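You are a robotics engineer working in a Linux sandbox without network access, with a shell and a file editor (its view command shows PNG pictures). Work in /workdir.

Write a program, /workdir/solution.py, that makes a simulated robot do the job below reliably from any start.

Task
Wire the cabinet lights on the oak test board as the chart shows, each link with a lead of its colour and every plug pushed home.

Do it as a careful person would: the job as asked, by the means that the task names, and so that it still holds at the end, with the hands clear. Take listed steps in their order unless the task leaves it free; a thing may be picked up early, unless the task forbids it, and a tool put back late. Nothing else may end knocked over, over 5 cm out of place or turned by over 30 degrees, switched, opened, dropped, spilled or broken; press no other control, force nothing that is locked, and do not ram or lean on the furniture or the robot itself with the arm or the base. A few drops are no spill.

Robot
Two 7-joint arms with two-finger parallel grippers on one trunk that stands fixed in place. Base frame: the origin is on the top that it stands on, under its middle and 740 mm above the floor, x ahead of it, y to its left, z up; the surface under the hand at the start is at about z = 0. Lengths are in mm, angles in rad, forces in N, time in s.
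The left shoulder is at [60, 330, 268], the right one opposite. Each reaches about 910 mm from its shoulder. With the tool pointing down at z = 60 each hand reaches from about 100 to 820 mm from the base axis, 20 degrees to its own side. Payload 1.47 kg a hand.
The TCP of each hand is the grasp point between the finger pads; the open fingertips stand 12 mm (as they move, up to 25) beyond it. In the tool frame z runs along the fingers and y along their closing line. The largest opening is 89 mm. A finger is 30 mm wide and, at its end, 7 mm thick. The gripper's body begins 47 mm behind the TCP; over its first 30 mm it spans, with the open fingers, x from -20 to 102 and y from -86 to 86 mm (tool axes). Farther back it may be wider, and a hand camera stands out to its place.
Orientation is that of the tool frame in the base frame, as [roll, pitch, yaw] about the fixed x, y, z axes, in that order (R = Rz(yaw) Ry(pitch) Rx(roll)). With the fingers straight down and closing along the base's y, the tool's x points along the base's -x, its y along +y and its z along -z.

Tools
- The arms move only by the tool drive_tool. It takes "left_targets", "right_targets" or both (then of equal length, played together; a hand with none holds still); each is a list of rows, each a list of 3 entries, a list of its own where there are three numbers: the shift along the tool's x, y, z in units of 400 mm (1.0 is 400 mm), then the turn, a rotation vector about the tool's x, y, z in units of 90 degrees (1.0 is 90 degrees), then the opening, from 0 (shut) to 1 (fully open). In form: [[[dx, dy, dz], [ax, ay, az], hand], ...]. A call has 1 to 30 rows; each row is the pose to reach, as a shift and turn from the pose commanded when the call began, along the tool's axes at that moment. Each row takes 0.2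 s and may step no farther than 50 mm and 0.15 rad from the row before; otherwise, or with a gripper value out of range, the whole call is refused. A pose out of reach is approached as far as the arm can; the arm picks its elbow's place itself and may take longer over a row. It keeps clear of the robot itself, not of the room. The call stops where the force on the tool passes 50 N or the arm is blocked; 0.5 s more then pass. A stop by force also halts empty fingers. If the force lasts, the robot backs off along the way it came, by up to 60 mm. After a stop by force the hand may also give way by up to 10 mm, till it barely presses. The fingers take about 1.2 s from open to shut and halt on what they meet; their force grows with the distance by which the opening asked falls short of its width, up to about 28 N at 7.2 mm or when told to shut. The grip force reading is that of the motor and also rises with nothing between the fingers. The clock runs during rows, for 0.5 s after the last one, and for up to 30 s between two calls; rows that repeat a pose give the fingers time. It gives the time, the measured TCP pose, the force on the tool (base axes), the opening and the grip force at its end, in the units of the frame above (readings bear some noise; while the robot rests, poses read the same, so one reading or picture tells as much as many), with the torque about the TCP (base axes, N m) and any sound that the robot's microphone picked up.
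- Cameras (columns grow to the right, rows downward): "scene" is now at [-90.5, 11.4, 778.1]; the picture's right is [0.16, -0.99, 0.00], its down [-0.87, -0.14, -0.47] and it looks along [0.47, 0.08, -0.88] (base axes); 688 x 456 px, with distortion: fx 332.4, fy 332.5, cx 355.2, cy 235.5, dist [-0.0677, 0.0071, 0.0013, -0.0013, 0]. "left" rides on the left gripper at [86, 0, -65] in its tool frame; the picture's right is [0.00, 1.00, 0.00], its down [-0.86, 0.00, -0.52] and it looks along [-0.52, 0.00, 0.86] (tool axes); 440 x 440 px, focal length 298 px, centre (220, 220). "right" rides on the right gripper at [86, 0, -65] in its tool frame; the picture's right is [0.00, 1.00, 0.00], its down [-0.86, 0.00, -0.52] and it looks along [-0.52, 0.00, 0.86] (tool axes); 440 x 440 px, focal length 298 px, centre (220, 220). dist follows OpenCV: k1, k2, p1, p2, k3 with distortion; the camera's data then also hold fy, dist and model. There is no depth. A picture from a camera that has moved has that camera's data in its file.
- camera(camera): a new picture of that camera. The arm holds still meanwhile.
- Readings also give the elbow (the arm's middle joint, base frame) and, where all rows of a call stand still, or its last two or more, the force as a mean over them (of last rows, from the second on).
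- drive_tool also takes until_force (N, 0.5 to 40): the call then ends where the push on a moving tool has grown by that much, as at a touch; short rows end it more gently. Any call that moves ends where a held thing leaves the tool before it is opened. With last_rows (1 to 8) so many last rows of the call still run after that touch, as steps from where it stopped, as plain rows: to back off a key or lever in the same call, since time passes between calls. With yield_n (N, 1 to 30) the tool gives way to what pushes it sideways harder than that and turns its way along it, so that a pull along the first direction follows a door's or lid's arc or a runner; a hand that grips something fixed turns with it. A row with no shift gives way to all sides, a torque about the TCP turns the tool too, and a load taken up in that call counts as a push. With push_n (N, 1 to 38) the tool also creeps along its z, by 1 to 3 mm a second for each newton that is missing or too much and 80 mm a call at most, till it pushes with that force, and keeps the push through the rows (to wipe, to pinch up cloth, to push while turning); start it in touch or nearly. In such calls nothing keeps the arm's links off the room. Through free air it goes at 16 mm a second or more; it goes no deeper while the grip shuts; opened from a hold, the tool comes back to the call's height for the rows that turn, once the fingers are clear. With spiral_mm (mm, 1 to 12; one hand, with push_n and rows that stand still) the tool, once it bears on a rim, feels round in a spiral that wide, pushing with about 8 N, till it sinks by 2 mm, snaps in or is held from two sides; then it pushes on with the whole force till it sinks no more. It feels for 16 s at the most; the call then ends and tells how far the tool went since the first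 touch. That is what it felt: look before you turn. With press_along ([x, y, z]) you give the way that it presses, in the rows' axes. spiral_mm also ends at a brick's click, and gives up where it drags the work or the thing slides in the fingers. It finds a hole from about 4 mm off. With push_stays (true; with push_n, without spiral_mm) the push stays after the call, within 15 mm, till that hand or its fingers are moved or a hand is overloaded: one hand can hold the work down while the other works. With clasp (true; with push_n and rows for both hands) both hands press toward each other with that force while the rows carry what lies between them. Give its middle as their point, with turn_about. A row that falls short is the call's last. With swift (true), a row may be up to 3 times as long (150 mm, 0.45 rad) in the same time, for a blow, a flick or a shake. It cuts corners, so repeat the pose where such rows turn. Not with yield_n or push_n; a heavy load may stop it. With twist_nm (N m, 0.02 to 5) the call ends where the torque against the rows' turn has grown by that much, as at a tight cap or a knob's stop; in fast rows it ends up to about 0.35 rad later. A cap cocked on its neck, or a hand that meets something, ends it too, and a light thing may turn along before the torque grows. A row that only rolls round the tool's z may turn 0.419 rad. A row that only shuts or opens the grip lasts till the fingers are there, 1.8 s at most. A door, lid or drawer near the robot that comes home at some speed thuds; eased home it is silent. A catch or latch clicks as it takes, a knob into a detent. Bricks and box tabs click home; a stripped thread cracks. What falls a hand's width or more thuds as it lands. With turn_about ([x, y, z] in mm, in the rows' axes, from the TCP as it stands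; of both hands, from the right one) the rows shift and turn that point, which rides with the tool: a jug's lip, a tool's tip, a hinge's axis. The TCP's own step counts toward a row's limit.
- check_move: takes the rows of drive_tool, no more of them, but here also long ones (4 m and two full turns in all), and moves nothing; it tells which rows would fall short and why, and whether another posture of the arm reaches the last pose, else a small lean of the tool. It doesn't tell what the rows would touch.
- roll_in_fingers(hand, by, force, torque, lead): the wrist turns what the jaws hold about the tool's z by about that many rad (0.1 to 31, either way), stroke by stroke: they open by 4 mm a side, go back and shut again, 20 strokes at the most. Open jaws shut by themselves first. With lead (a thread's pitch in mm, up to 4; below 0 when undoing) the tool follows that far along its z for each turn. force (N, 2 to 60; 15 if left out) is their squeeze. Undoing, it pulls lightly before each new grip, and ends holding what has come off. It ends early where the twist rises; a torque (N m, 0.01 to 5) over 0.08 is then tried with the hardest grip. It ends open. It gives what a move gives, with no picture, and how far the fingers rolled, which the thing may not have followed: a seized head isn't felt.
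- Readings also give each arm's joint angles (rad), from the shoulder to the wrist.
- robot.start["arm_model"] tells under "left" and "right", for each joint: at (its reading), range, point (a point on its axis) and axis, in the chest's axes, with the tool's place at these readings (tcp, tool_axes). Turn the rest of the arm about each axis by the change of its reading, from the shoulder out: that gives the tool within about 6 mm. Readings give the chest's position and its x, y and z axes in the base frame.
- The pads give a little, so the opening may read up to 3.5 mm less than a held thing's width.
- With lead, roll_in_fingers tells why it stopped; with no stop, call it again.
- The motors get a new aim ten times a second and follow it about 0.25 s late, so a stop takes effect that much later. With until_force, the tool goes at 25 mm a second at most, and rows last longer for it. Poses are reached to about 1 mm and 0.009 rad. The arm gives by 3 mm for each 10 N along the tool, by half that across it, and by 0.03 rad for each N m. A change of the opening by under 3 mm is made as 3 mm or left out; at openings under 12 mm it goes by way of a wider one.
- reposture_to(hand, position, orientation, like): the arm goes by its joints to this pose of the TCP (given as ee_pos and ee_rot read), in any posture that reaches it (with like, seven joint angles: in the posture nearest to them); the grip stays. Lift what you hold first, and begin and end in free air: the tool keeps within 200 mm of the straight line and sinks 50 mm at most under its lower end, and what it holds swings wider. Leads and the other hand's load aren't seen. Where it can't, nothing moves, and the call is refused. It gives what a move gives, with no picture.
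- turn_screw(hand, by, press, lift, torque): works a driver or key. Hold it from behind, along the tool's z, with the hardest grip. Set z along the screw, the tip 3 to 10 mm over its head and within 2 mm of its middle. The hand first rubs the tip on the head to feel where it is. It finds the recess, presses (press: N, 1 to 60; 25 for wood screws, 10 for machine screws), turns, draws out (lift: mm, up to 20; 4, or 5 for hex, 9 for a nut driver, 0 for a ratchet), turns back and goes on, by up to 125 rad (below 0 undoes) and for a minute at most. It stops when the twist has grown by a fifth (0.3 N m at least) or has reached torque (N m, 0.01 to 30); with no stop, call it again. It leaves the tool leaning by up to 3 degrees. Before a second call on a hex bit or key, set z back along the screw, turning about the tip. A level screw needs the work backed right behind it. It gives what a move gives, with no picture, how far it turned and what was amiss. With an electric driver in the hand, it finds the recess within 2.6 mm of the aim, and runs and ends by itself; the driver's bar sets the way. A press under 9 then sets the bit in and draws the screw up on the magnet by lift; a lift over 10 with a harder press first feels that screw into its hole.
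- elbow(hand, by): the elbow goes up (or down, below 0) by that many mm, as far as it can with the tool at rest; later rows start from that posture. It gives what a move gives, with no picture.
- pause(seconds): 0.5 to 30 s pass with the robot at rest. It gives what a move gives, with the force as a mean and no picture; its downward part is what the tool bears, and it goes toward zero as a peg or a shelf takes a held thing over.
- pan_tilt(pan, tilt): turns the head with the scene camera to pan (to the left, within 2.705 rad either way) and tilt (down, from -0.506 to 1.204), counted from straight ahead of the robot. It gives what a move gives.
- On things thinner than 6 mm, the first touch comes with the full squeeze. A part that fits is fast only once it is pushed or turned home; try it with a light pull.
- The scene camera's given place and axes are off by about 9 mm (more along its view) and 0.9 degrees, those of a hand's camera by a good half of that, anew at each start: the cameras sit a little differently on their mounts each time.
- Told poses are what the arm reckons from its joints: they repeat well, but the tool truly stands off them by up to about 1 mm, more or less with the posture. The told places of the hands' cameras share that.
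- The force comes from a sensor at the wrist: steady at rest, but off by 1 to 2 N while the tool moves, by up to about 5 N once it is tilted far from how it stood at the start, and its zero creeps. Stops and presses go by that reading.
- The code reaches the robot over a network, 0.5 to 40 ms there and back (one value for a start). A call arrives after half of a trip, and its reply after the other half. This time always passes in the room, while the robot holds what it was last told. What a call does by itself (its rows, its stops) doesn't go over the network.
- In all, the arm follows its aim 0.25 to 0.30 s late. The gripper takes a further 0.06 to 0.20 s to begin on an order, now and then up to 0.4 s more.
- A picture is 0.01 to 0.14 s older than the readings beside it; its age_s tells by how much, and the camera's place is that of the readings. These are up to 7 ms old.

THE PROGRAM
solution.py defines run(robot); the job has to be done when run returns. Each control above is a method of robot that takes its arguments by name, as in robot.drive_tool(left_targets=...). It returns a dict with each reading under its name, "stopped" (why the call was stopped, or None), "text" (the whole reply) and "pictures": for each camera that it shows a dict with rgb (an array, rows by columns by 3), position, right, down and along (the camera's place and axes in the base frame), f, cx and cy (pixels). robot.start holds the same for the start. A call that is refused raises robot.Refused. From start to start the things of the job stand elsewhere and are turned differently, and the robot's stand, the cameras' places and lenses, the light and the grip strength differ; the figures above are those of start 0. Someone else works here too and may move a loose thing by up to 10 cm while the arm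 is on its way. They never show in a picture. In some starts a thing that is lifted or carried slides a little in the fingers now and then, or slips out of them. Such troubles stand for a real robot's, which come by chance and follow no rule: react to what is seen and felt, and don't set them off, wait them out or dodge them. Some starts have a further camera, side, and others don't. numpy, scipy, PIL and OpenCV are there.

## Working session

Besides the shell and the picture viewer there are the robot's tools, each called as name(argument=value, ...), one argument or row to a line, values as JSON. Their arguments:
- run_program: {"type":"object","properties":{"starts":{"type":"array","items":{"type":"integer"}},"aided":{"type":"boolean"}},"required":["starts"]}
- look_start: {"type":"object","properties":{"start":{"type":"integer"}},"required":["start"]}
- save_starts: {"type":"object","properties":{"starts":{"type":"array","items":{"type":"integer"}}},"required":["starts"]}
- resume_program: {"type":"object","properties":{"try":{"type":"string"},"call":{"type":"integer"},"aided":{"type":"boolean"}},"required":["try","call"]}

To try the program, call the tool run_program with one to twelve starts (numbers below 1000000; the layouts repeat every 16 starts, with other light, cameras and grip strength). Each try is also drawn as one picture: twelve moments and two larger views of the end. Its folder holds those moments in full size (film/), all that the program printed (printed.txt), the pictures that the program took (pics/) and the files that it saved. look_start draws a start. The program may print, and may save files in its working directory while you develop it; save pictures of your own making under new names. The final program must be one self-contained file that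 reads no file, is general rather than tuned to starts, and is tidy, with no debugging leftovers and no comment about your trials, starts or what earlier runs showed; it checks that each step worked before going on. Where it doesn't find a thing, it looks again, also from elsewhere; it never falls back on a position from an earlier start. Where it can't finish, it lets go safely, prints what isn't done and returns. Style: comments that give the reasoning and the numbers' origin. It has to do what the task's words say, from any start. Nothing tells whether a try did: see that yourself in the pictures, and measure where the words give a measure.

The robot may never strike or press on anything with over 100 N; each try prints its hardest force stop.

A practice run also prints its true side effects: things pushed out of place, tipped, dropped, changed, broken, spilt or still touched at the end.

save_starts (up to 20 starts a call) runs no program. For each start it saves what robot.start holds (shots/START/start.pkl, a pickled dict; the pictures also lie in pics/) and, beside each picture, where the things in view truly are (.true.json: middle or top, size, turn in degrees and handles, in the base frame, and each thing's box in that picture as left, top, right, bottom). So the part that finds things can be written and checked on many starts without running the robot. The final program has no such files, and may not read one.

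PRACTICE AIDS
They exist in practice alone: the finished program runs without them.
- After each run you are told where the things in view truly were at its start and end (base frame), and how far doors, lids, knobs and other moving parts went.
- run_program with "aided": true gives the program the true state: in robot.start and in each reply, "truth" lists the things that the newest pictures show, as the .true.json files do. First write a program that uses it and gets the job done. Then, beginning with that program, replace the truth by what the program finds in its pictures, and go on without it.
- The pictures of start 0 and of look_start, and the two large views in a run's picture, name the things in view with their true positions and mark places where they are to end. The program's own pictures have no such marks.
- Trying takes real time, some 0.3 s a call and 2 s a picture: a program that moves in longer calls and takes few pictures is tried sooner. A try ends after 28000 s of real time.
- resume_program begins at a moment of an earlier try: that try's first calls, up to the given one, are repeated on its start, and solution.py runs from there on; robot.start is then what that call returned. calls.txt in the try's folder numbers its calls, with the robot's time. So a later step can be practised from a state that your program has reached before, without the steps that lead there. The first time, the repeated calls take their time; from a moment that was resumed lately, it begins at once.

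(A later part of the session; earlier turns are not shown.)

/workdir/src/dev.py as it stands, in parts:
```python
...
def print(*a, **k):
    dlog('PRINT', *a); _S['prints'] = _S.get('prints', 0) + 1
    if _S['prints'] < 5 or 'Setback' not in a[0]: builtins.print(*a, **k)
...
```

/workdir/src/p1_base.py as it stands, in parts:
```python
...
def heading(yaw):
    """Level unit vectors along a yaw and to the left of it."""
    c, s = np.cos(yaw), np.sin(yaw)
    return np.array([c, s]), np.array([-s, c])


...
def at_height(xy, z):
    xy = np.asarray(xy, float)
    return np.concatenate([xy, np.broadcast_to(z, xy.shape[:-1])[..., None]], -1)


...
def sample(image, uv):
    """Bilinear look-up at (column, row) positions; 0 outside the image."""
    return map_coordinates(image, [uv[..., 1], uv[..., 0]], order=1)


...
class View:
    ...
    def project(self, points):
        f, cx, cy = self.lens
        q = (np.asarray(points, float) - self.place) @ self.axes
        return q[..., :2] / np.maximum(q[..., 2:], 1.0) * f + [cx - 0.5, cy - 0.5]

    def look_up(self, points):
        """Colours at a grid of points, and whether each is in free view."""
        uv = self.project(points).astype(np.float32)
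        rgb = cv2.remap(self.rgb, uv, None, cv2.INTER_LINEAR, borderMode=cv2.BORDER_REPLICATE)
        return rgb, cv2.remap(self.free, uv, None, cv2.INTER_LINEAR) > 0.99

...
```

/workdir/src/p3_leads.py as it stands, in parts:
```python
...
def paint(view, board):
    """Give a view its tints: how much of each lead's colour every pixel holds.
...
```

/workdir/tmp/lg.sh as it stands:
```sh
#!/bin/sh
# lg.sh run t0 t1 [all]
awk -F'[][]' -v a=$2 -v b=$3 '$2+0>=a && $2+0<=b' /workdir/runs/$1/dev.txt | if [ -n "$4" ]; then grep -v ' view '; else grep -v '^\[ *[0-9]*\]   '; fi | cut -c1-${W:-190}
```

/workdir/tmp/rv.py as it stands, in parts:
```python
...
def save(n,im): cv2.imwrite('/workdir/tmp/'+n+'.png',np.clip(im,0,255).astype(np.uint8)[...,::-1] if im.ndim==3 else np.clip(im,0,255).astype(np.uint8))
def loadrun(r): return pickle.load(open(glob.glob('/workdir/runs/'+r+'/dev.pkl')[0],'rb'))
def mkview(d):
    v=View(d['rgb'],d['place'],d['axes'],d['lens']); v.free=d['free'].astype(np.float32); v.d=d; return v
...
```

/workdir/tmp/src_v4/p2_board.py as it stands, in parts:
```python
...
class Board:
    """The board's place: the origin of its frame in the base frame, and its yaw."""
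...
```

```bash
cd /workdir && W=150 tmp/lg.sh 024_start101 0 2000 | grep -v -e CLOSE -e CROSS -e CAL -e REPOST -e TOOK -e 'PRESSED.*u -4' -e SURVEY | head -150; grep -n "passed\|blocked\|50 N" runs/024_start101/dev.txt | cut -c1-400
```

```text
[   14] BOARD True [491.9, 37.8] [([488.8, 36.0], 0.08), ([489.5, 36.0], -0.12)]
[   35] UNWEAVE None
[   41] UNWEAVE ('b9', ['b10'])
[   41] MOVE b9 -> PARK call 53
[   48] DOWN right [360.0, -253.1] -24.6 along -7.0 open 23 height 0.4
[   62] LAID [376.6, -163.2]
[   73] UNWEAVE ('b10', ['b9'])
[   73] MOVE b11 -> PARK call 78
[   79] DOWN right [406.0, -132.8] -1.4 along -7.0 open 23 height 0.7
[   91] LAID [384.8, -91.4]
[  102] UNWEAVE ('b10', ['b9'])
[  102] MOVE b11 -> PARK call 103
[  109] DOWN right [376.7, -97.7] 14.4 along -7.0 open 23 height 0.4
[  120] LAID [357.1, -90.6]
[  131] UNWEAVE ('b10', ['b9'])
[  131] MOVE b10 -> PARK call 128
[  137] DOWN right [400.9, -193.4] -2.3 along -7.0 open 23 height 0.5
[  150] LAID [356.9, -128.1]
[  162] UNWEAVE None
[  162] MOVE r3 -> DIMMER OUT call 153
[  169] DOWN left [434.2, 131.6] 16.4 along -7.0 open 23 height -0.1
[  186] PLUGGED DIMMER OUT left
[  188] MOVE b8 -> SINK IN call 167
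[  198] DOWN right [345.5, -309.7] -25.4 along -7.0 open 23 height 0.4
[  217] PLUGGED SINK IN right
[  219] MOVE y1 -> SENSOR OUT call 181
[  228] DOWN left [432.2, 378.6] 25.1 along -7.0 open 23 height 0.0
[  245] PLUGGED SENSOR OUT left
[  247] MOVE b6 -> HOB IN call 195
[  256] DOWN left [368.6, -12.6] 12.7 along -7.0 open 23 height -0.1
[  275] PLUGGED HOB IN left
[  277] MOVE b7 -> SPLITTER 1 call 209
[  286] DOWN right [395.8, -74.2] -23.7 along -7.0 open 23 height 0.5
[  302] PLUGGED SPLITTER 1 right
[  304] MOVE r2 -> SPLITTER IN call 223
[  313] DOWN left [451.8, 71.5] 17.3 along -7.0 open 23 height -0.1
[  333] PLUGGED SPLITTER IN left
[  336] MOVE b10 -> WINDOW IN call 237
[  345] DOWN right [353.9, -143.4] 63.7 along -7.0 open 23 height 9.9
[  345] PRINT Setback: WINDOW IN: something lies over the plug.
[  349] MOVE b9 -> SPLITTER 2 call 247
[  359] DOWN right [382.7, -155.4] 39.6 along -7.0 open 23 height 0.3
[  375] PLUGGED SPLITTER 2 right
[  377] MOVE y0 -> PARK call 261
[  385] DOWN left [454.4, 327.3] 4.6 along -7.0 open 23 height 0.1
[  396] LAID [439.7, 395.0]
[  398] MOVE r5 -> DRIVER OUT call 274
[  407] DOWN left [366.5, 221.1] -39.0 along -7.0 open 23 height 0.0
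[  426] PLUGGED DRIVER OUT left
[  428] MOVE r4 -> DIMMER IN call 288
[  437] DOWN left [338.1, 173.2] -51.9 along -7.0 open 23 height 0.0
[  456] PLUGGED DIMMER IN left
[  458] MOVE y0 -> DIMMER SENSOR call 302
[  467] DOWN left [432.9, 393.3] 1.4 along -7.0 open 23 height 0.0
[  488] PLUGGED DIMMER SENSOR left
[  490] MOVE b11 -> SPLITTER 3 call 316
[  498] DOWN right [331.5, -121.4] 57.1 along -7.0 open 23 height 4.6
[  518] PLUGGED SPLITTER 3 right
[  520] MOVE b10 -> WINDOW IN call 331
[  524] PULL CLEAR
[  529] DOWN right [292.7, -236.8] 0.8 along -164.0 open 16 height 0.3
[  530] PULL [-15.5, 23.3]
[  537] MOVE b10 -> WINDOW IN call 343
[  541] PULL CLEAR
[  546] DOWN right [284.6, -231.6] -27.0 along -188.0 open 16 height 3.9
[  546] PRINT Setback: WINDOW IN: the fingers came down on something.
[  550] MOVE b10 -> WINDOW IN call 353
[  554] PULL CLEAR
[  559] DOWN right [278.3, -226.4] -44.7 along -196.0 open 16 height 4.0
[  559] PRINT Setback: WINDOW IN: the fingers came down on something.
[  564] MOVE b10 -> WINDOW IN call 363
[  568] PULL CLEAR
[  572] DOWN right [299.9, -232.4] 10.5 along -172.0 open 16 height 3.8
[  572] PRINT Setback: WINDOW IN: the fingers came down on something.
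[  577] MOVE b10 -> WINDOW IN call 373
[  581] PULL CLEAR
[  585] DOWN right [310.3, -228.2] 25.1 along -160.0 open 16 height 4.0
[  585] PRINT Setback: WINDOW IN: the fingers came down on something.
[  590] MOVE b10 -> WINDOW IN call 383
[  594] PULL CLEAR
[  599] DOWN right [347.9, -203.7] 39.7 along -116.0 open 16 height 0.2
[  600] PULL [-104.8, 33.3]
[  602] PRINT Setback: WINDOW IN: a hand didn't arrive (stopped in row 3 (right hand): the force on the tool changed by as much as was asked; the comm
[  608] MOVE b10 -> WINDOW IN call 396
[  612] PULL CLEAR
[  617] DOWN right [274.2, -217.9] -66.4 along -200.0 open 16 height 4.4
[  617] PRINT Setback: WINDOW IN: the fingers came down on something.
[  624] MOVE b10 -> WINDOW IN call 408
[  628] PULL CLEAR
[  632] DOWN right [317.0, -220.5] 22.9 along -152.0 open 16 height 4.3
[  632] PRINT Setback: WINDOW IN: the fingers came down on something.
[  637] MOVE b10 -> WINDOW IN call 418
[  641] PULL CLEAR
[  646] DOWN right [337.9, -210.3] 32.6 along -128.0 open 16 height 0.5
[  648] PULL [-99.9, 46.0]
[  650] PRINT Setback: WINDOW IN: a hand didn't arrive (stopped in row 3 (right hand): the force on the tool changed by as much as was asked; the comm
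[  657] MOVE b10 -> WINDOW IN call 432
[  661] PULL CLEAR
[  667] DOWN right [356.2, -220.1] 45.3 along -120.0 open 16 height 0.5
[  668] PULL [-89.0, 18.9]
[  671] PRINT Setback: WINDOW IN: a hand didn't arrive (stopped in row 4 (right hand): the force on the tool changed by as much as was asked; the comm
[  678] PRINT Setback: a hand didn't arrive (stopped in row 4 (right hand): the force on the tool passed its limit at 85 N (the readings are from afte
[  679] PRINT Setback: a hand didn't arrive (stopped in row 3 (right hand): the force on the tool passed its limit at 56 N (the readings are from afte
[  680] PRINT The plug has come out of SPLITTER 2.
[  680] MOVE b9 -> SPLITTER 2 call 448
[  685] PULL CLEAR
[  692] DOWN right [290.3, -259.2] 119.2 along -204.0 open 16 height 0.3
[  693] PULL [55.0, -34.6]
[  705] MOVE b9 -> SPLITTER 2 call 463
[  709] PULL CLEAR
[  714] DOWN right [292.3, -249.0] 53.6 along -180.0 open 16 height 4.2
[  714] PRINT Setback: SPLITTER 2: the fingers came down on something.
[  719] MOVE b9 -> SPLITTER 2 call 473
[  724] PULL CLEAR
[  728] DOWN right [299.7, -244.2] 41.7 along -172.0 open 16 height 4.3
[  728] PRINT Setback: SPLITTER 2: the fingers came down on something.
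[  733] MOVE b9 -> SPLITTER 2 call 483
[  737] PULL CLEAR
[  742] DOWN right [345.4, -213.9] 37.7 along -116.0 open 16 height 3.6
[  742] PRINT Setback: SPLITTER 2: the fingers came down on something.
[  746] MOVE b9 -> SPLITTER 2 call 493
[  750] PULL CLEAR
[  755] DOWN right [359.4, -205.4] 41.6 along -100.0 open 16 height 3.8
[  755] PRINT Setback: SPLITTER 2: the fingers came down on something.
[  759] MOVE b9 -> SPLITTER 2 call 503
[  764] PULL CLEAR
[  768] DOWN right [335.9, -220.5] 34.7 along -128.0 open 16 height 4.1
[  768] PRINT Setback: SPLITTER 2: the fingers came down on something.
[  774] MOVE b9 -> SPLITTER 2 call 515
[  778] PULL CLEAR
[  783] DOWN right [309.6, -238.7] 34.7 along -160.0 open 16 height 3.6
[  783] PRINT Setback: SPLITTER 2: the fingers came down on something.
[  787] MOVE b9 -> SPLITTER 2 call 525
[  792] PULL CLEAR
[  798] DOWN right [291.7, -267.3] 111.1 along -200.0 open 16 height 0.3
[  800] PULL [39.6, -102.6]
[  813] MOVE b9 -> SPLITTER 2 call 540
[  823] DOWN right [360.7, -255.8] 45.3 along -7.0 open 23 height 0.3
[  842] PLUGGED SPLITTER 2 right
[  844] MOVE b10 -> WINDOW IN call 554
[  848] PULL CLEAR
[  853] DOWN right [381.1, -212.4] 33.3 along -76.0 open 16 height 0.3
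[  855] PULL [-51.7, -97.1]
[  864] PRINT The plug has come out of SINK IN.
[  864] MOVE b8 -> SINK IN call 566
[  874] DOWN right [342.2, -356.4] -47.3 along -7.0 open 23 height 0.3
[  892] PLUGGED SINK IN right
[  895] MOVE b10 -> WINDOW IN call 580
[  904] DOWN right [421.4, -285.7] -18.7 along -7.0 open 23 height 0.3
[  919] PLUGGED WINDOW IN right
566:[  676]   #444 8  l [332.4, 250.7, 339.4] F[-0.4, 0.8, 0.4] op88.9 r [343.3, -215.2, 156.0] F[13.8, -2.3, -10.3] op39.3 el [355, -332] stopped in row 4 (right hand): the force on the tool passed its limit at 85 N (the readings are from after the stop) ['stops so far: 1, the hardest at 85 N']
567:[  678] PRINT Setback: a hand didn't arrive (stopped in row 4 (right hand): the force on the tool passed its limit at 85 N (the readings are from after the stop); the commanded pose is now the measured one).
568:[  678]   #445 6  l [332.3, 250.7, 339.4] F[-0.3, 0.8, 0.6] op88.9 r [347.8, -215.9, 187.3] F[0.7, 0.2, 2.1] op75.7 el [355, -330] stopped in row 3 (right hand): the force on the tool passed its limit at 56 N (the readings are from after the stop) ['heard: pop', 'stops so far: 2, the hardest at 85 N']
569:[  679] PRINT Setback: a hand didn't arrive (stopped in row 3 (right hand): the force on the tool passed its limit at 56 N (the readings are from after the stop); the commanded pose is now the measured one).
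```

```bash
cd /workdir && sed -n 552,575p runs/024_start101/dev.txt | cut -c1-230; grep SURVEY runs/024_start101/dev.txt | cut -c1-18 | tr '\n' ' '; python3 tmp/rv.py 024_start101 '[0,1,2,3,4,10,11,12,16,17,22,26,27,28,35,36,37,38]' '(20,-400)' nodraw
```

```text
[  661]   view 112 right [0.1, -0.1, 0.5, 2.5, 0.0, 0.7, 0.5]
[  661] CLOSE [439.5, -130.3] 45.0 1.08 hindrance 999
[  661] PULL CLEAR
[  661]   #436 9  r [356.3, -220.1, 45.3] F[0.5, 0.5, 0.1] op16.1 el [-313]  
[  664]   #437 13 {'until_force': 3.0} r [356.9, -220.1, 25.5] F[0.6, 0.5, 0.4] op16.1 el [-311] stopped in row 11 (right hand): touch 
[  667] DOWN right [356.2, -220.1] 45.3 along -120.0 open 16 height 0.5
[  667]   #438 1  r [356.8, -220.2, 25.4] F[0.1, 0.5, 0.2] op3.6 el [-311]  
[  668] PULL [-89.0, 18.9]
[  668]   #439 6 {'until_force': 7.0} r [325.3, -211.3, 32.3] F[3.8, 1.4, 0.3] op3.1 el [-314] stopped in row 4 (right hand): touch 
[  671] PRINT Setback: WINDOW IN: a hand didn't arrive (stopped in row 4 (right hand): the force on the tool changed by as much as was asked; the commanded pose now lies on the row's line, as far along as the tool got).
[  671]   #440 3 {'until_force': 5.0} r [325.8, -211.8, 25.5] F[5.0, 2.0, 1.9] op3.1 el [-312]  
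[  672]   #441 1  r [328.6, -211.1, 26.8] F[4.0, 0.7, 0.9] op23.1 el [-312]  
[  674]   #442 4  r [327.3, -212.0, 111.0] F[12.9, 4.2, -5.8] op23.1 el [-331]  
[  675]   #443 1  r [328.5, -210.8, 114.8] F[13.0, 3.7, -5.9] op23.1 el [-332]  
[  676]   #444 8  l [332.4, 250.7, 339.4] F[-0.4, 0.8, 0.4] op88.9 r [343.3, -215.2, 156.0] F[13.8, -2.3, -10.3] op39.3 el [355, -332] stopped in row 4 (right hand): the force on the tool passed its limit at 85 N (the readings are
[  678] PRINT Setback: a hand didn't arrive (stopped in row 4 (right hand): the force on the tool passed its limit at 85 N (the readings are from after the stop); the commanded pose is now the measured one).
[  678]   #445 6  l [332.3, 250.7, 339.4] F[-0.3, 0.8, 0.6] op88.9 r [347.8, -215.9, 187.3] F[0.7, 0.2, 2.1] op75.7 el [355, -330] stopped in row 3 (right hand): the force on the tool passed its limit at 56 N (the readings are fro
[  679] PRINT Setback: a hand didn't arrive (stopped in row 3 (right hand): the force on the tool passed its limit at 56 N (the readings are from after the stop); the commanded pose is now the measured one).
[  679]   #446 5  l [332.3, 250.7, 339.4] F[-0.2, 0.8, 0.7] op88.9 r [333.4, -200.9, 337.6] F[0.4, 0.5, 0.2] op88.9 el [355, -315]  ['stops so far: 2, the hardest at 85 N']
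[  680]   view 113 left [0.2, -0.8, 0.1, 2.4, 0.0, 1.3, 0.2]
[  680]   view 114 right [0.0, -0.8, 0.3, 2.4, 0.2, 1.3, 0.2]
[  680] PRINT The plug has come out of SPLITTER 2.
[  680] SURVEY 27 b9(424,-121,48|1.05) b10(433,-136,40|0.98)
[  680] MOVE b9 -> SPLITTER 2 call 448
[   26] SURVEY 0 y [   64] SURVEY 1 y [   93] SURVEY 2 y [  122] SURVEY 3 y [  152] SURVEY 4 y [  188] SURVEY 5 y [  219] SURVEY 6 y [  247] SURVEY 7 y [  277] SURVEY 8 y [  304] SURVEY 9 y [  336] SURVEY 10  [  349] SURVEY 11  [  377] SURVEY 12  [  398] SURVEY 13  [  428] SURVEY 14  [  458] SURVEY 15  [  490] SURVEY 16  [  520] SURVEY 17  [  537] SURVEY 18  [  550] SURVEY 19  [  564] SURVEY 20  [  577] SURVEY 21  [  590] SURVEY 22  [  608] SURVEY 23  [  624] SURVEY 24  [  637] SURVEY 25  [  657] SURVEY 26  [  680] SURVEY 27  [  705] SURVEY 28  [  719] SURVEY 29  [  733] SURVEY 30  [  746] SURVEY 31  [  759] SURVEY 32  [  774] SURVEY 33  [  787] SURVEY 34  [  813] SURVEY 35  [  844] SURVEY 36  [  864] SURVEY 37  [  895] SURVEY 38  [  922] SURVEY 39  [ 1075] SURVEY 40  
```

View /workdir/tmp/a.png

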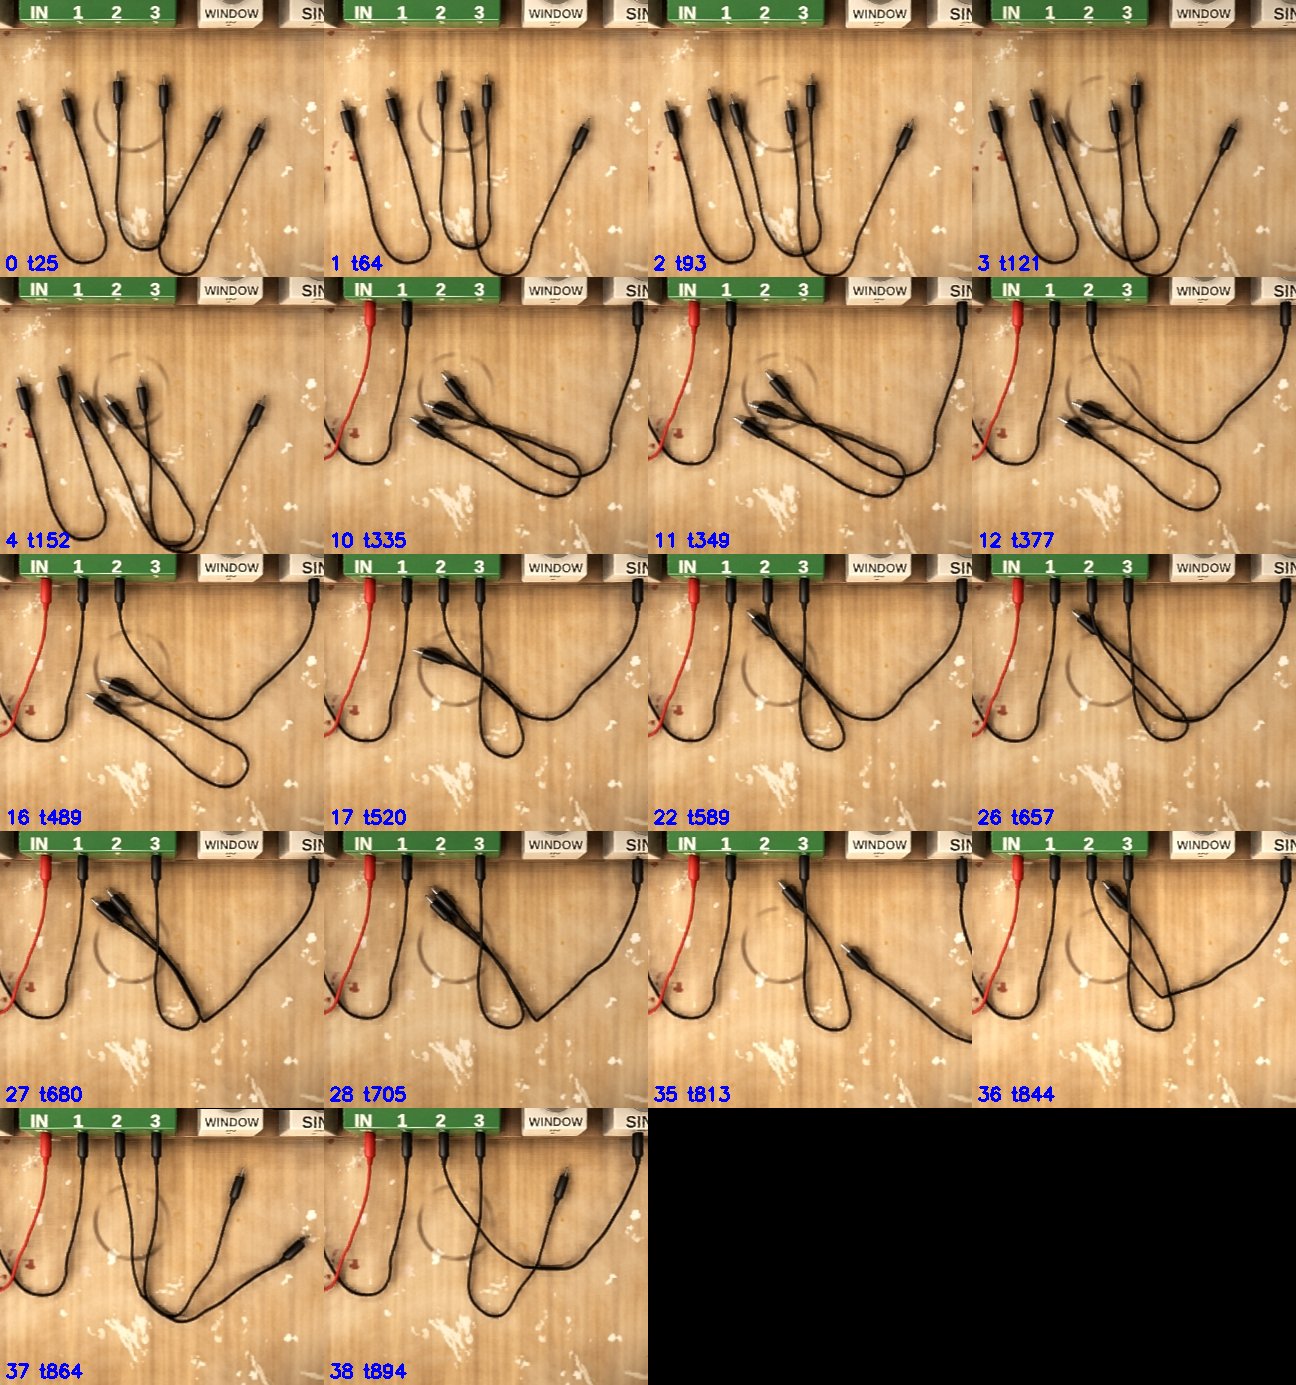

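```bash
cd /workdir && W=130 tmp/lg.sh 024_start106 0 2000 | grep -v -e CLOSE -e CROSS -e CAL -e REPOST -e TOOK -e 'PRESSED.*u -4' -e LAID -e 'PULL CLEAR' | sed -e 's/\(SURVEY [0-9]*\).*/\1/' -e 's/ call [0-9]*//' -e 's/ open [0-9]*//' -e 's/^\[ *\([0-9]*\)\]//' | tr '\n' ';' | sed -e 's/; SURVEY/\n/g' -e 's/PRINT Setback: /!/g' | cut -c1-260
```

```text
 BOARD True [488.6, -61.1] [([488.4, -64.3], -0.04), ([485.0, -64.3], -0.08)]
 0; UNWEAVE ('b9', ['b6']); MOVE b7 -> PARK; DOWN right [426.4, -236.2] 23.7 along -7.0 height 0.6
 1; UNWEAVE ('b9', ['b6']); MOVE b9 -> PARK; DOWN right [438.7, -363.8] -26.3 along -7.0 height 0.3
 2; UNWEAVE ('b9', ['b7']); MOVE b10 -> PARK; DOWN right [388.3, -190.1] 13.0 along -52.0 height 0.5; PULL [-62.6, 17.5]
 3; UNWEAVE ('b9', ['b7']); MOVE b10 -> PARK; DOWN right [376.9, -169.0] 15.9 along -7.0 height 0.4
 4; UNWEAVE ('b9', ['b7']); MOVE b9 -> PARK; DOWN right [436.1, -240.8] 10.7 along -7.0 height 0.3
 5; UNWEAVE None; UNWEAVE ('b7', ['b9']); MOVE b10 -> PARK; DOWN right [355.3, -160.9] 10.4 along -10.0 height 0.3
 6; UNWEAVE ('b7', ['b9']); MOVE b7 -> PARK; DOWN right [411.7, -210.9] 33.7 along -7.0 height 0.4
 7; UNWEAVE None; UNWEAVE ('b6', ['b9']); MOVE b7 -> PARK; DOWN right [392.1, -162.3] 48.7 along -7.0 height 12.4; !SPLITTER 3: something lies over the plug.
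 8; UNWEAVE ('b7', ['b9']); MOVE b7 -> PARK; DOWN right [307.7, -252.6] 40.8 along -132.0 height 0.5; PULL [11.3, -79.2]
 9; UNWEAVE ('b7', ['b9']); MOVE b11 -> PARK; DOWN right [395.7, -161.5] 111.6 along -104.0 height 0.4; !SPLITTER 1: the fingers haven't the lead alone.
 10; UNWEAVE ('b7', ['b9']); MOVE r4 -> DIMMER IN; DOWN left [429.1, 68.7] 9.0 along -7.0 height 0.6; PLUGGED DIMMER IN left
 11; MOVE r3 -> DIMMER OUT; DOWN left [433.1, -5.9] 25.4 along -7.0 height 0.3; PLUGGED DIMMER OUT left
 12; UNWEAVE ('b7', ['b11']); MOVE b9 -> PARK; DOWN right [421.4, -227.5] 22.7 along -7.0 height 0.3
 13; UNWEAVE ('b9', ['b6']); MOVE b8 -> PARK; DOWN right [394.0, -417.8] -36.0 along -7.0 height 0.1
 14; MOVE b8 -> SINK IN; DOWN right [387.6, -432.4] -35.2 along -7.0 height 0.3; !SINK IN: the plug didn't snap in.
 15; MOVE y0 -> SENSOR OUT; DOWN left [438.7, 246.7] -37.4 along -7.0 height 0.4; PLUGGED SENSOR OUT left
 16; MOVE b6 -> WINDOW IN; DOWN right [446.0, -304.9] 42.7 along -13.0 height 0.5; PLUGGED WINDOW IN right
 17; MOVE b8 -> SINK IN; DOWN right [427.8, -480.9] -36.9 along -7.0 height 0.3; PLUGGED SINK IN right
 18; MOVE b9 -> PARK; DOWN right [433.3, -276.9] 34.6 along -7.0 height 0.4; !SPLITTER 2: a hand didn't arrive (stopped in row 8 (right hand): the force on the tool changed by as much a
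 19; MOVE b7 -> SPLITTER 3; DOWN right [360.1, -258.0] 67.3 along -7.0 height 0.3; PLUGGED SPLITTER 3 right
 20; MOVE y1 -> PARK; DOWN left [401.7, 198.4] -38.1 along -7.0 height 0.3
 21; MOVE r5 -> DRIVER OUT; DOWN left [420.8, 131.2] 5.2 along -7.0 height 0.5; PLUGGED DRIVER OUT left
 22; MOVE y1 -> DIMMER SENSOR; DOWN left [435.1, 294.4] 0.9 along -7.0 height 0.5; PLUGGED DIMMER SENSOR left
 23; MOVE r2 -> PARK; DOWN right [457.9, -61.9] 16.4 along -7.0 height 0.5
 24; MOVE b10 -> HOB IN; DOWN right [269.6, -127.4] -18.6 along -76.0 height 0.5; PULL [-61.6, 20.7]
 25; MOVE r2 -> SPLITTER IN; DOWN right [436.3, -24.8] -0.9 along -7.0 height 0.4; PLUGGED SPLITTER IN right
 26; MOVE b10 -> HOB IN; DOWN right [213.0, -132.7] 11.9 along -76.0 height 2.6; !HOB IN: the fingers came down on something.
 27; MOVE b9 -> SPLITTER 2; DOWN right [413.0, -362.4] 9.0 along -32.0 height 0.4; PULL [-33.0, 11.7]
 28; MOVE b9 -> SPLITTER 2; DOWN right [384.6, -338.0] 27.7 along -7.0 height 0.3; !SPLITTER 2: the plug didn't snap in.
 29; MOVE b9 -> SPLITTER 2; DOWN right [407.5, -230.5] 50.3 along -7.0 height 0.6; !SPLITTER 2: the plug didn't snap in.
 30; MOVE b9 -> SPLITTER 2; DOWN right [360.4, -230.9] 52.8 along -7.0 height 12.3; !SPLITTER 2: something lies over the plug.
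 31; MOVE b10 -> HOB IN; DOWN right [204.9, -131.5] 13.0 along -84.0 height 0.6; PULL [-57.3, 55.9]
 32; MOVE b10 -> HOB IN; DOWN right [227.8, -67.3] 5.5 along -7.0 height 0.4; !HOB IN: the plug didn't snap in.
 33; MOVE b11 -> SPLITTER 1; DOWN right [299.2, -131.7] -79.6 along -7.0 height 11.2; !SPLITTER 1: something lies over the plug.
 34; MOVE b10 -> HOB IN; DOWN right [411.6, -63.5] -14.1 along -7.0 height 0.3; PLUGGED HOB IN right
 35; MOVE b11 -> SPLITTER 1; DOWN right [307.9, -119.3] -75.9 along -18.0 height 8.1; !SPLITTER 1: the fingers came down on something.
 36; MOVE b11 -> SPLITTER 1; DOWN right [306.2, -106.0] -78.3 along -32.0 height 8.9; !SPLITTER 1: the fingers came down on something.
 37; MOVE b9 -> SPLITTER 2; DOWN right [348.3, -248.8] 62.5 along -32.0 height 9.3; !SPLITTER 2: the fingers came down on something.
 38; MOVE b11 -> SPLITTER 1; DOWN right [303.6, -94.7] -71.7 along -44.0 height 4.7; !SPLITTER 1: the fingers haven't the lead alone.
 39; MOVE b9 -> SPLITTER 2; DOWN right [345.4, -260.9] 64.9 along -44.0 height 0.4; PULL [-46.7, -99.6]
 40; MOVE b9 -> SPLITTER 2; DOWN right [316.5, -328.0] 66.9 along -7.0 height 4.2; PLUGGED SPLITTER 2 right
 41; MOVE b11 -> SPLITTER 1; DOWN right [298.7, -87.5] -70.9 along -56.0 height 4.3; !SPLITTER 1: the fingers came down on something.
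 42; MOVE b11 -> SPLITTER 1; DOWN right [298.4, -121.5] -82.3 along -23.0 height 9.4; !SPLITTER 1: the fingers came down on something.
 43; MOVE b11 -> SPLITTER 1; DOWN right [302.1, -113.3] -94.0 along -32.0 height 9.2; !SPLITTER 1: the fingers came down on something.
 44; MOVE b11 -> SPLITTER 1; DOWN right [294.3, -77.5] -68.8 along -68.0 height 4.2; !SPLITTER 1: the fingers came down on something.
 45; MOVE b11 -> SPLITTER 1; DOWN right [343.9, -49.3] 148.4 along -164.0 height 0.5; !SPLITTER 1: the fingers haven't the lead alone.
 46; MOVE b11 -> SPLITTER 1; DOWN right [295.6, -101.4] -84.9 along -44.0 height 4.4; !SPLITTER 1: the fingers haven't the lead alone.
 47; MOVE b11 -> SPLITTER 1; DOWN right [314.8, -128.0] -67.6 along -18.0 height 7.6; !SPLITTER 1: the fingers came down on something.
 48; MOVE b11 -> SPLITTER 1; DOWN right [292.3, -68.2] -68.3 along -84.0 height 3.5; !SPLITTER 1: the fingers came down on something.
 49; MOVE b11 -> SPLITTER 1; DOWN right [332.8, -46.6] 152.2 along -172.0 height 0.4; !SPLITTER 1: the fingers haven't the lead alone.
 50; MOVE b11 -> SPLITTER 1; DOWN right [317.9, -117.6] -86.8 along -32.0 height 12.3; !SPLITTER 1: the fingers came down on something.
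 51; MOVE b11 -> SPLITTER 1; DOWN right [316.6, -105.7] -79.7 along -44.0 height 6.7; !SPLITTER 1: the fingers came down on something.
 52; MOVE b11 -> SPLITTER 1; DOWN right [339.8, -20.1] -157.5 along -148.0 height 7.9; !SPLITTER 1: the fingers came down on something.
 53; MOVE b11 -> SPLITTER 1; DOWN right [302.8, -128.3] -111.3 along -23.0 height 0.3; PULL [-20.6, 28.3]
 54; MOVE b11 -> SPLITTER 1; DOWN right [258.3, -128.2] -83.7 along -7.0 height 0.2; PLUGGED SPLITTER 1 right
 55
 56; PRINT All links are plugged as the chart shows.;
```

```bash
cd /workdir && python3 tmp/rv.py 024_start106 '[0,1,2,3,4,5,6,7,8,9,12,13,14,18,19,24,26,29,30,33,35,41,48,54]' '(20,-480)' nodraw && python3 -c "
import cv2;im=cv2.imread('/workdir/tmp/a.png');print(im.shape)"
```

```text
(1662, 1540, 3)
```

View /workdir/tmp/a.png

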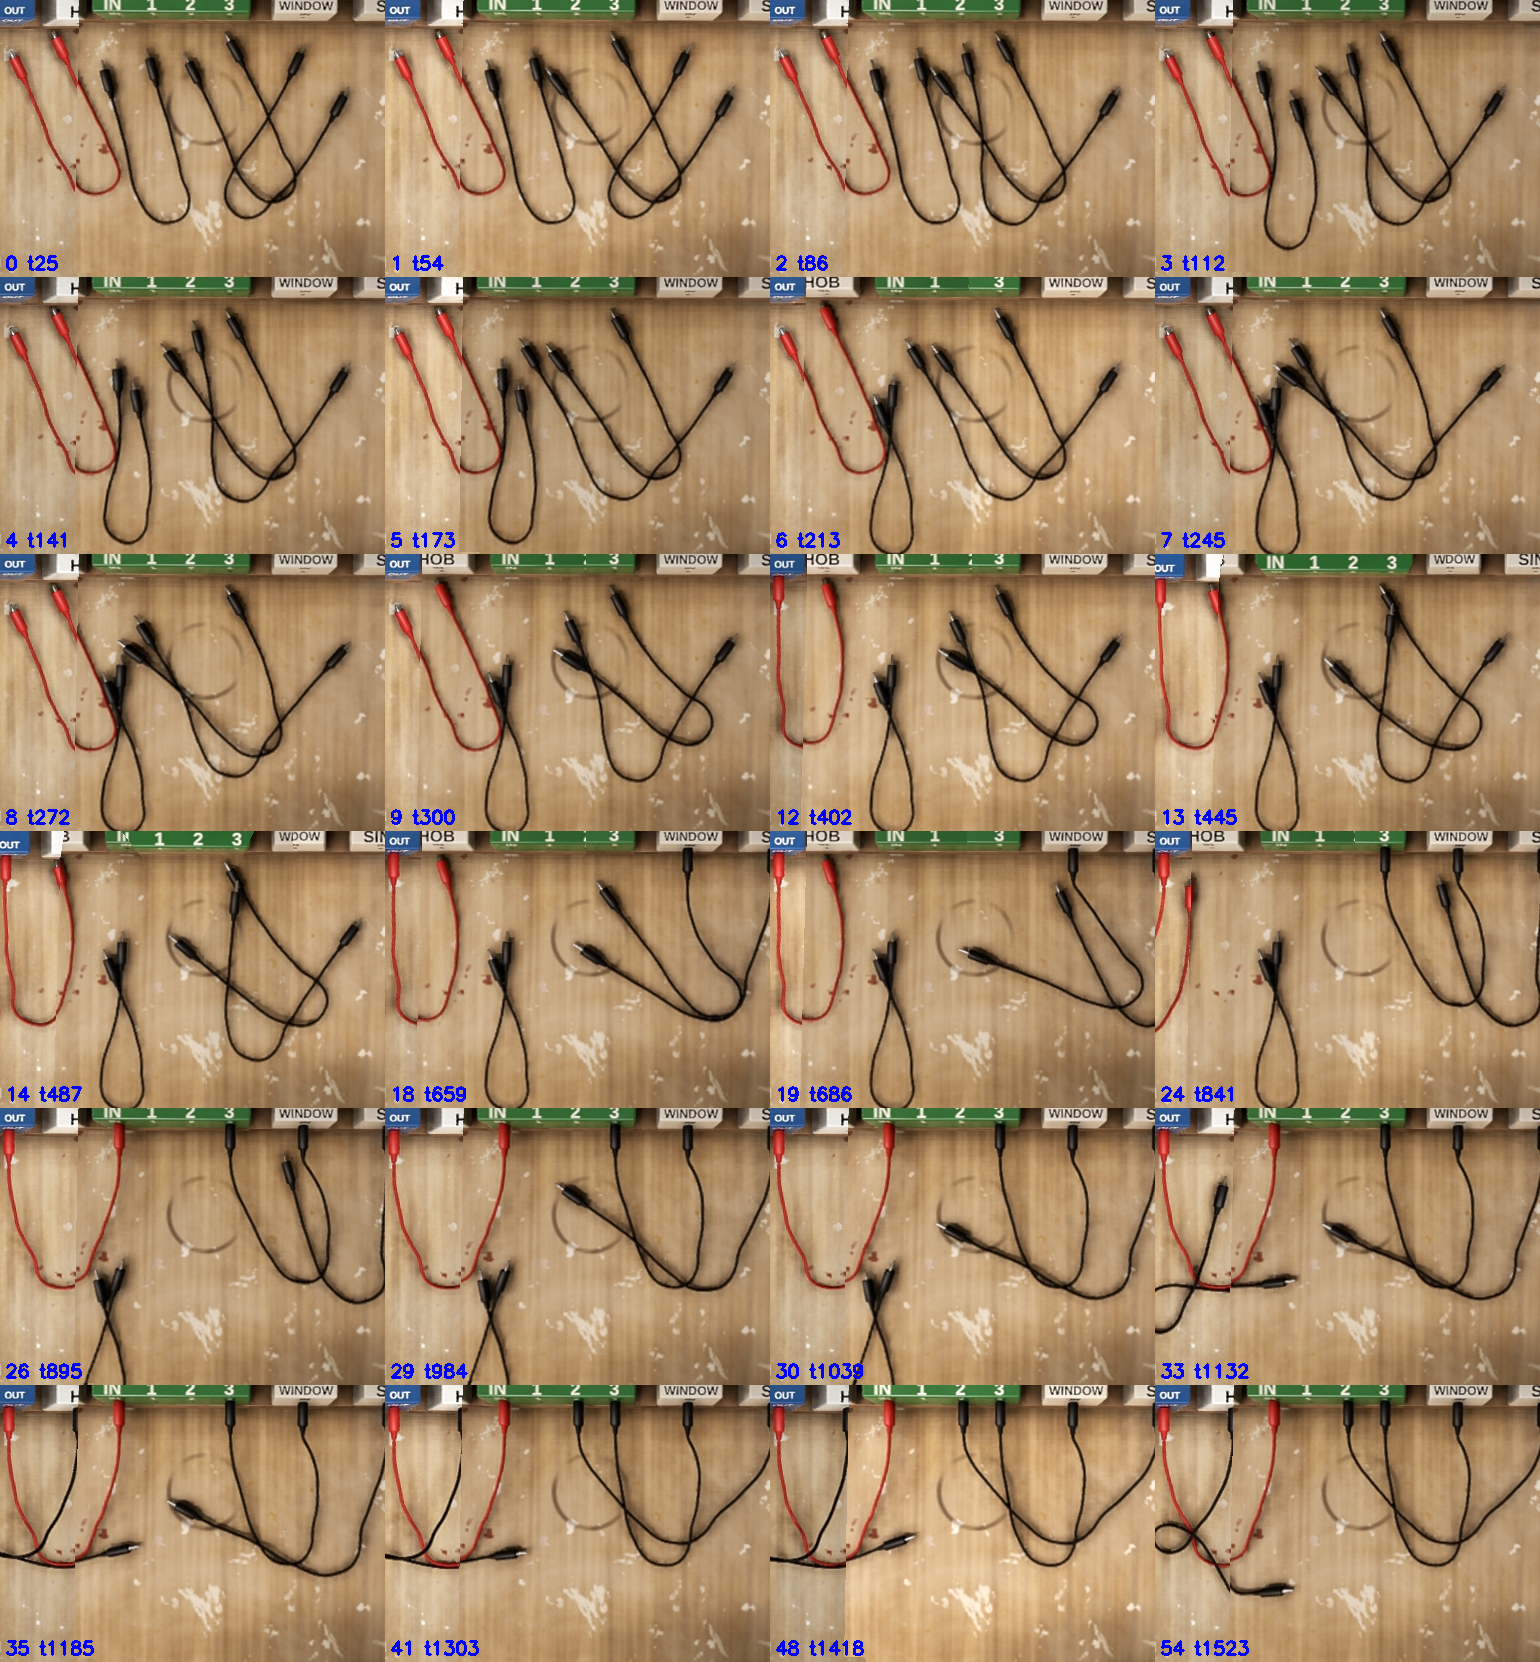

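```bash
cd /workdir && cat > tmp/s4.py <<'E'
exec(open('/workdir/tmp/rv.py').read().split("if __name__")[0])
import re
for r in sorted(glob.glob('/workdir/runs/018*')):
    D=loadrun(r.split('/')[-1]); L=open(r+'/dev.txt').read().split('\n'); E={'left':[],'right':[]}
    for i,l in enumerate(L):
        m=re.search(r'CLOSE \[(.*?), (.*?)\] (\S+) (\S+)',l)
        if not m: continue
        k=int(L[i-1].split()[-9]); v=D['views'][k]; xy=np.array([float(m[1]),float(m[2])]); yaw=np.radians(float(m[3]))
        T=[t for t in v['truth'] or [] if 'plug' in t['name'] and np.linalg.norm(np.array(t['centre'][:2])-xy)<14 and t['centre'][2]<8]
        if len(T)!=1: continue
        t=T[0]; off=1.0 if 'red' in t['name'] else 3.0
        E[v['hand']].append(xy+off*heading(yaw)[0]-np.array(t['centre'][:2]))
    print(r[-7:],*['%s n%d mean %s sd %s'%(h,len(e),np.mean(e,0).round(1),np.std(e,0).round(1)) for h,e in E.items()])
E
python3 tmp/s4.py; grep -h "DOWN" runs/024*/dev.txt runs/018*/dev.txt | grep "along -7.0" | awk '{y=$(NF-6); if(y<0)y=-y; b=int(y/20)*20; n[b]++; if($NF>5.7)h[b]++} END{for(b in n)print b,n[b],h[b]+0}' | sort -n;  grep -h -e CAL runs/024_start10[167]/dev.txt
```

```text
start19 left n5 mean [-1.5  0.6] sd [0.2 0.4] right n7 mean [2.5 2.5] sd [2.1 0.7]
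start20 left n12 mean [2.7 1.2] sd [1.  0.4] right n3 mean [ 5.6 -1.3] sd [1.4 0.3]
start22 left n5 mean [-1.  -0.7] sd [0.2 0.4] right n6 mean [ 1.2 -0.7] sd [2.  0.9]
start26 left n6 mean [-0.2 -1. ] sd [0.6 0.6] right n17 mean [ 3.9 -2.8] sd [1.3 0.9]
start27 left n5 mean [2.1 0. ] sd [0.6 0.4] right n34 mean [ 8.2 -1.9] sd [1.2 1.2]
start28 left n14 mean [0.4 0.9] sd [0.4 0.5] right n10 mean [1.8 1.1] sd [2.4 0.8]
start30 left n5 mean [0.1 1. ] sd [0.3 0.5] right n8 mean [3.1 1.6] sd [1.8 0.7]
start31 left n10 mean [ 2.5 -0.7] sd [1.6 0.5] right n12 mean [ 8.  -3.3] sd [0.9 0.8]
start34 left n6 mean [ 1.8 -1.1] sd [0.4 0.1] right n11 mean [ 5.4 -3.1] sd [2.3 0.7]
start39 left n9 mean [ 1.5 -1.3] sd [1.3 0.6] right n6 mean [ 4.8 -4. ] sd [1.  0.8]
start40 left n10 mean [1.3 1.9] sd [1.4 0.4] right n5 mean [ 4.  -0.1] sd [0.2 0.9]
start45 left n9 mean [1.1 1.1] sd [1.5 0.3] right n3 mean [5.1 1.2] sd [0.2 0.7]
0 297 0
20 138 0
40 49 4
60 10 3
80 3 0
100 1 1
[    6] CAL left 0.98 [1.033, 1.926, 0.903, 0.01, 0.007, 0.001, -0.121]
[    6] CAL right 0.9 [2.345, -0.826, 1.15, 0.005, -0.004, 0.01, -0.028]
[    6] CAL left 0.92 [3.601, 1.338, 7.687, 0.012, -0.005, -0.008, -0.076]
[    6] CAL right 0.91 [-1.692, -0.594, -0.405, 0.018, -0.005, 0.006, -0.208]
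[    6] CAL left 0.98 [4.714, -1.007, -9.071, -0.009, -0.006, 0.002, -0.144]
[    6] CAL right 0.94 [1.281, 3.74, 1.806, 0.009, -0.009, 0.004, -0.206]
```

```bash
cd /workdir && sed -i "s#glob.glob('/workdir/runs/018\*')#glob.glob('/workdir/runs/'+sys.argv[1]+'*')#" tmp/s4.py && python3 tmp/s4.py 015; python3 tmp/s4.py 017; ls runs/018_start27/pics | head -8; ls runs/018_start27/pics | wc -l; cat runs/018_start27/pics/$(ls runs/018_start27/pics | grep json | sed -n 5p) | head -c 900
```

```text
start16 left n6 mean [-0.6 -0.6] sd [0.3 0.5] right n7 mean [ 2.1 -2.1] sd [1.1 0.8]
start17 left n5 mean [-0.3 -0.1] sd [0.2 0.4] right n9 mean [ 1.2 -0.7] sd [1.5 0.6]
start18 left n6 mean [2.3 0.4] sd [0.4 0.4] right n8 mean [ 3.9 -1.4] sd [2.  0.5]
start20 left n13 mean [2.9 1. ] sd [1.2 0.5] right n3 mean [ 5.1 -1.2] sd [2.2 0.8]
start21 left n8 mean [ 1.9 -1.9] sd [1.3 0.5] right n5 mean [ 5.5 -3.8] sd [0.8 0.5]
start23 left n8 mean [ 2.3 -0.3] sd [1.8 0.5] right n7 mean [ 5.6 -3.1] sd [1.2 0.9]
start24 left n9 mean [1.8 0.9] sd [1.6 0.4] right n5 mean [ 5.2 -0.2] sd [0.7 0.7]
start25 left n6 mean [1.7 0.8] sd [0.4 0.2] right n10 mean [4.4 1.6] sd [1.8 1.5]
start26 left n6 mean [ 0.3 -0.8] sd [0.2 0.3] right n16 mean [ 3.7 -2.7] sd [1.3 0.7]
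start28 left n16 mean [0.3 1.1] sd [0.4 0.5] right n7 mean [1.1 1.1] sd [2. 1.]
start29 left n6 mean [0.2 1.2] sd [1.3 0.6] right n3 mean [4.4 1.5] sd [0.6 0.2]
start31 left n10 mean [ 2.6 -0.6] sd [1.8 0.4] right n28 mean [ 8.3 -3.6] sd [0.8 0.9]
000_left.json
000_left.png
000_right.json
000_right.png
000_scene.json
000_scene.png
003_left.json
003_left.png
416
{"position": [276.9, -201.1, 347.7], "right": [0.0001, 1.0, 0.0037], "down": [0.9992, -0.0002, 0.0398], "along": [0.0398, 0.0037, -0.9992], "f": 297.6, "cx": 220.0, "cy": 220.0, "age_s": 0.046}Traceback (most recent call last):
  File "/workdir/tmp/s4.py", line 4, in <module>
    D=loadrun(r.split('/')[-1]); L=open(r+'/dev.txt').read().split('\n'); E={'left':[],'right':[]}
  File "<string>", line 4, in loadrun
IndexError: list index out of range
```

```bash
cd /workdir && cat > tmp/s5.py <<'E'
exec(open('/workdir/tmp/rv.py').read().split("if __name__")[0])
import re
R=[]
for r in sorted(glob.glob('/workdir/runs/018*')):
    D=loadrun(r.split('/')[-1]); L=open(r+'/dev.txt').read().split('\n'); E={}
    for i,l in enumerate(L):
        m=re.search(r'CLOSE \[(.*?), (.*?)\] (\S+) (\S+)',l)
        if not m: continue
        k=int(L[i-1].split()[-9]); v=D['views'][k]; xy=np.array([float(m[1]),float(m[2])]); yaw=np.radians(float(m[3]))
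        T=[t for t in v['truth'] or [] if 'plug' in t['name'] and np.linalg.norm(np.array(t['centre'][:2])-xy)<14 and t['centre'][2]<8]
        if len(T)!=1: continue
        t=T[0]; off=1.0 if 'red' in t['name'] else 3.0
        E.setdefault((v['hand'][0],t['name'][0]),[]).append(xy+off*heading(yaw)[0]-np.array(t['centre'][:2]))
        R.append((r[-7:],v,xy,yaw,t,D['states'][0]['board']))
    print(r[-7:],*['%s%s n%d %s' %(*h,len(e),np.mean(e,0).round(1)) for h,e in sorted(E.items())])
T=[]
for run,hand,col in (('start27','right','black'),('start27','left','yellow'),('start31','right','black'),('start31','left','black'),('start19','right','black'),('start19','right','red')):
  for r,v,xy,yaw,t,b in [x for x in R if x[0]==run and x[1]['hand']==hand and col in x[4]['name']][:1]:
    V=paint(mkview(v),Board(*b)); X,Y=np.meshgrid(np.arange(45,-45,-.3),np.arange(35,-35,-.3),indexing='ij')
    P=at_height(np.stack([X+xy[0],Y+xy[1]],-1),6.5); im=V.look_up(P)[0]; tt=np.dstack([sample(V.plug_tints[col],V.project(P))]*3).astype(np.float32)*255
    for I in (im,tt):
        for q,c in ((xy,(255,0,0)),(t['centre'][:2],(0,255,0))): cv2.circle(I,(int((35-(q[1]-xy[1]))/.3),int((45-(q[0]-xy[0]))/.3)),3,c,-1)
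    T.append(np.vstack([im,tt])); print(t)
save('a',np.hstack(T))
E
python3 tmp/s5.py
```

```text
start19 lr n2 [-1.6  0.2] ly n3 [-1.5  0.9] rb n4 [4.1 2.2] rr n3 [0.3 2.9]
start20 lb n1 [5.8 0.2] lr n8 [2.5 1.2] ly n3 [2.2 1.3] rb n3 [ 5.6 -1.3]
start22 lr n3 [-1. -1.] ly n2 [-1.1 -0.3] rb n4 [ 2.5 -1.2] rr n2 [-1.3  0.3]
start26 lr n3 [ 0.  -0.8] ly n3 [-0.4 -1.2] rb n15 [ 4.3 -2.8] rr n2 [ 1.1 -2.6]
start27 lr n3 [2.  0.2] ly n2 [ 2.2 -0.4] rb n32 [ 8.4 -2. ] rr n2 [4.7 0.1]
start28 lr n8 [0.4 1. ] ly n6 [0.3 0.9] rb n5 [4.1 0.5] rr n5 [-0.6  1.7]
start30 lr n3 [0.1 1.3] ly n2 [0.2 0.6] rb n6 [4.1 1.4] rr n2 [0.1 2.2]
start31 lb n2 [ 5.6 -1. ] lr n6 [ 1.5 -0.6] ly n2 [ 2.1 -1. ] rb n12 [ 8.  -3.3]
start34 lr n3 [ 1.7 -1. ] ly n3 [ 1.8 -1.2] rb n6 [ 7.5 -3.7] rr n5 [ 2.8 -2.4]
start39 lb n2 [ 3.8 -1.2] lr n5 [ 0.8 -1.4] ly n2 [ 0.8 -1.3] rb n6 [ 4.8 -4. ]
start40 lb n1 [5.4 1.1] lr n6 [1.  2.2] ly n3 [0.5 1.7] rb n5 [ 4.  -0.1]
start45 lb n1 [5.  0.8] lr n6 [0.9 1.1] ly n2 [-0.   1.3] rb n3 [5.1 1.2]
{'name': 'black plug', 'centre': [402.0, -119.0, 7.0], 'size': [13.0, 13.0, 52.0], 'yaw': -116.0, 'tilt': 90, 'foot_top_z': [0.0, 13.0]}
{'name': 'yellow plug', 'centre': [396.0, 315.0, 7.0], 'size': [13.0, 13.0, 52.0], 'yaw': -113.0, 'tilt': 90, 'foot_top_z': [0.0, 13.0]}
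{'name': 'black plug', 'centre': [404.0, -106.0, 7.0], 'size': [13.0, 13.0, 52.0], 'yaw': -107.0, 'tilt': 89, 'foot_top_z': [-1.0, 15.0]}
{'name': 'black plug', 'centre': [399.0, -1.0, 6.0], 'size': [13.0, 13.0, 52.0], 'yaw': -55.0, 'tilt': 90, 'foot_top_z': [-1.0, 14.0]}
{'name': 'black plug', 'centre': [408.0, -156.0, 7.0], 'size': [13.0, 13.0, 52.0], 'yaw': -83.0, 'tilt': 90, 'foot_top_z': [0.0, 13.0]}
{'name': 'red plug', 'centre': [390.0, -58.0, 7.0], 'size': [13.0, 13.0, 48.0], 'yaw': -89.0, 'tilt': 90, 'foot_top_z': [0.0, 13.0]}
```

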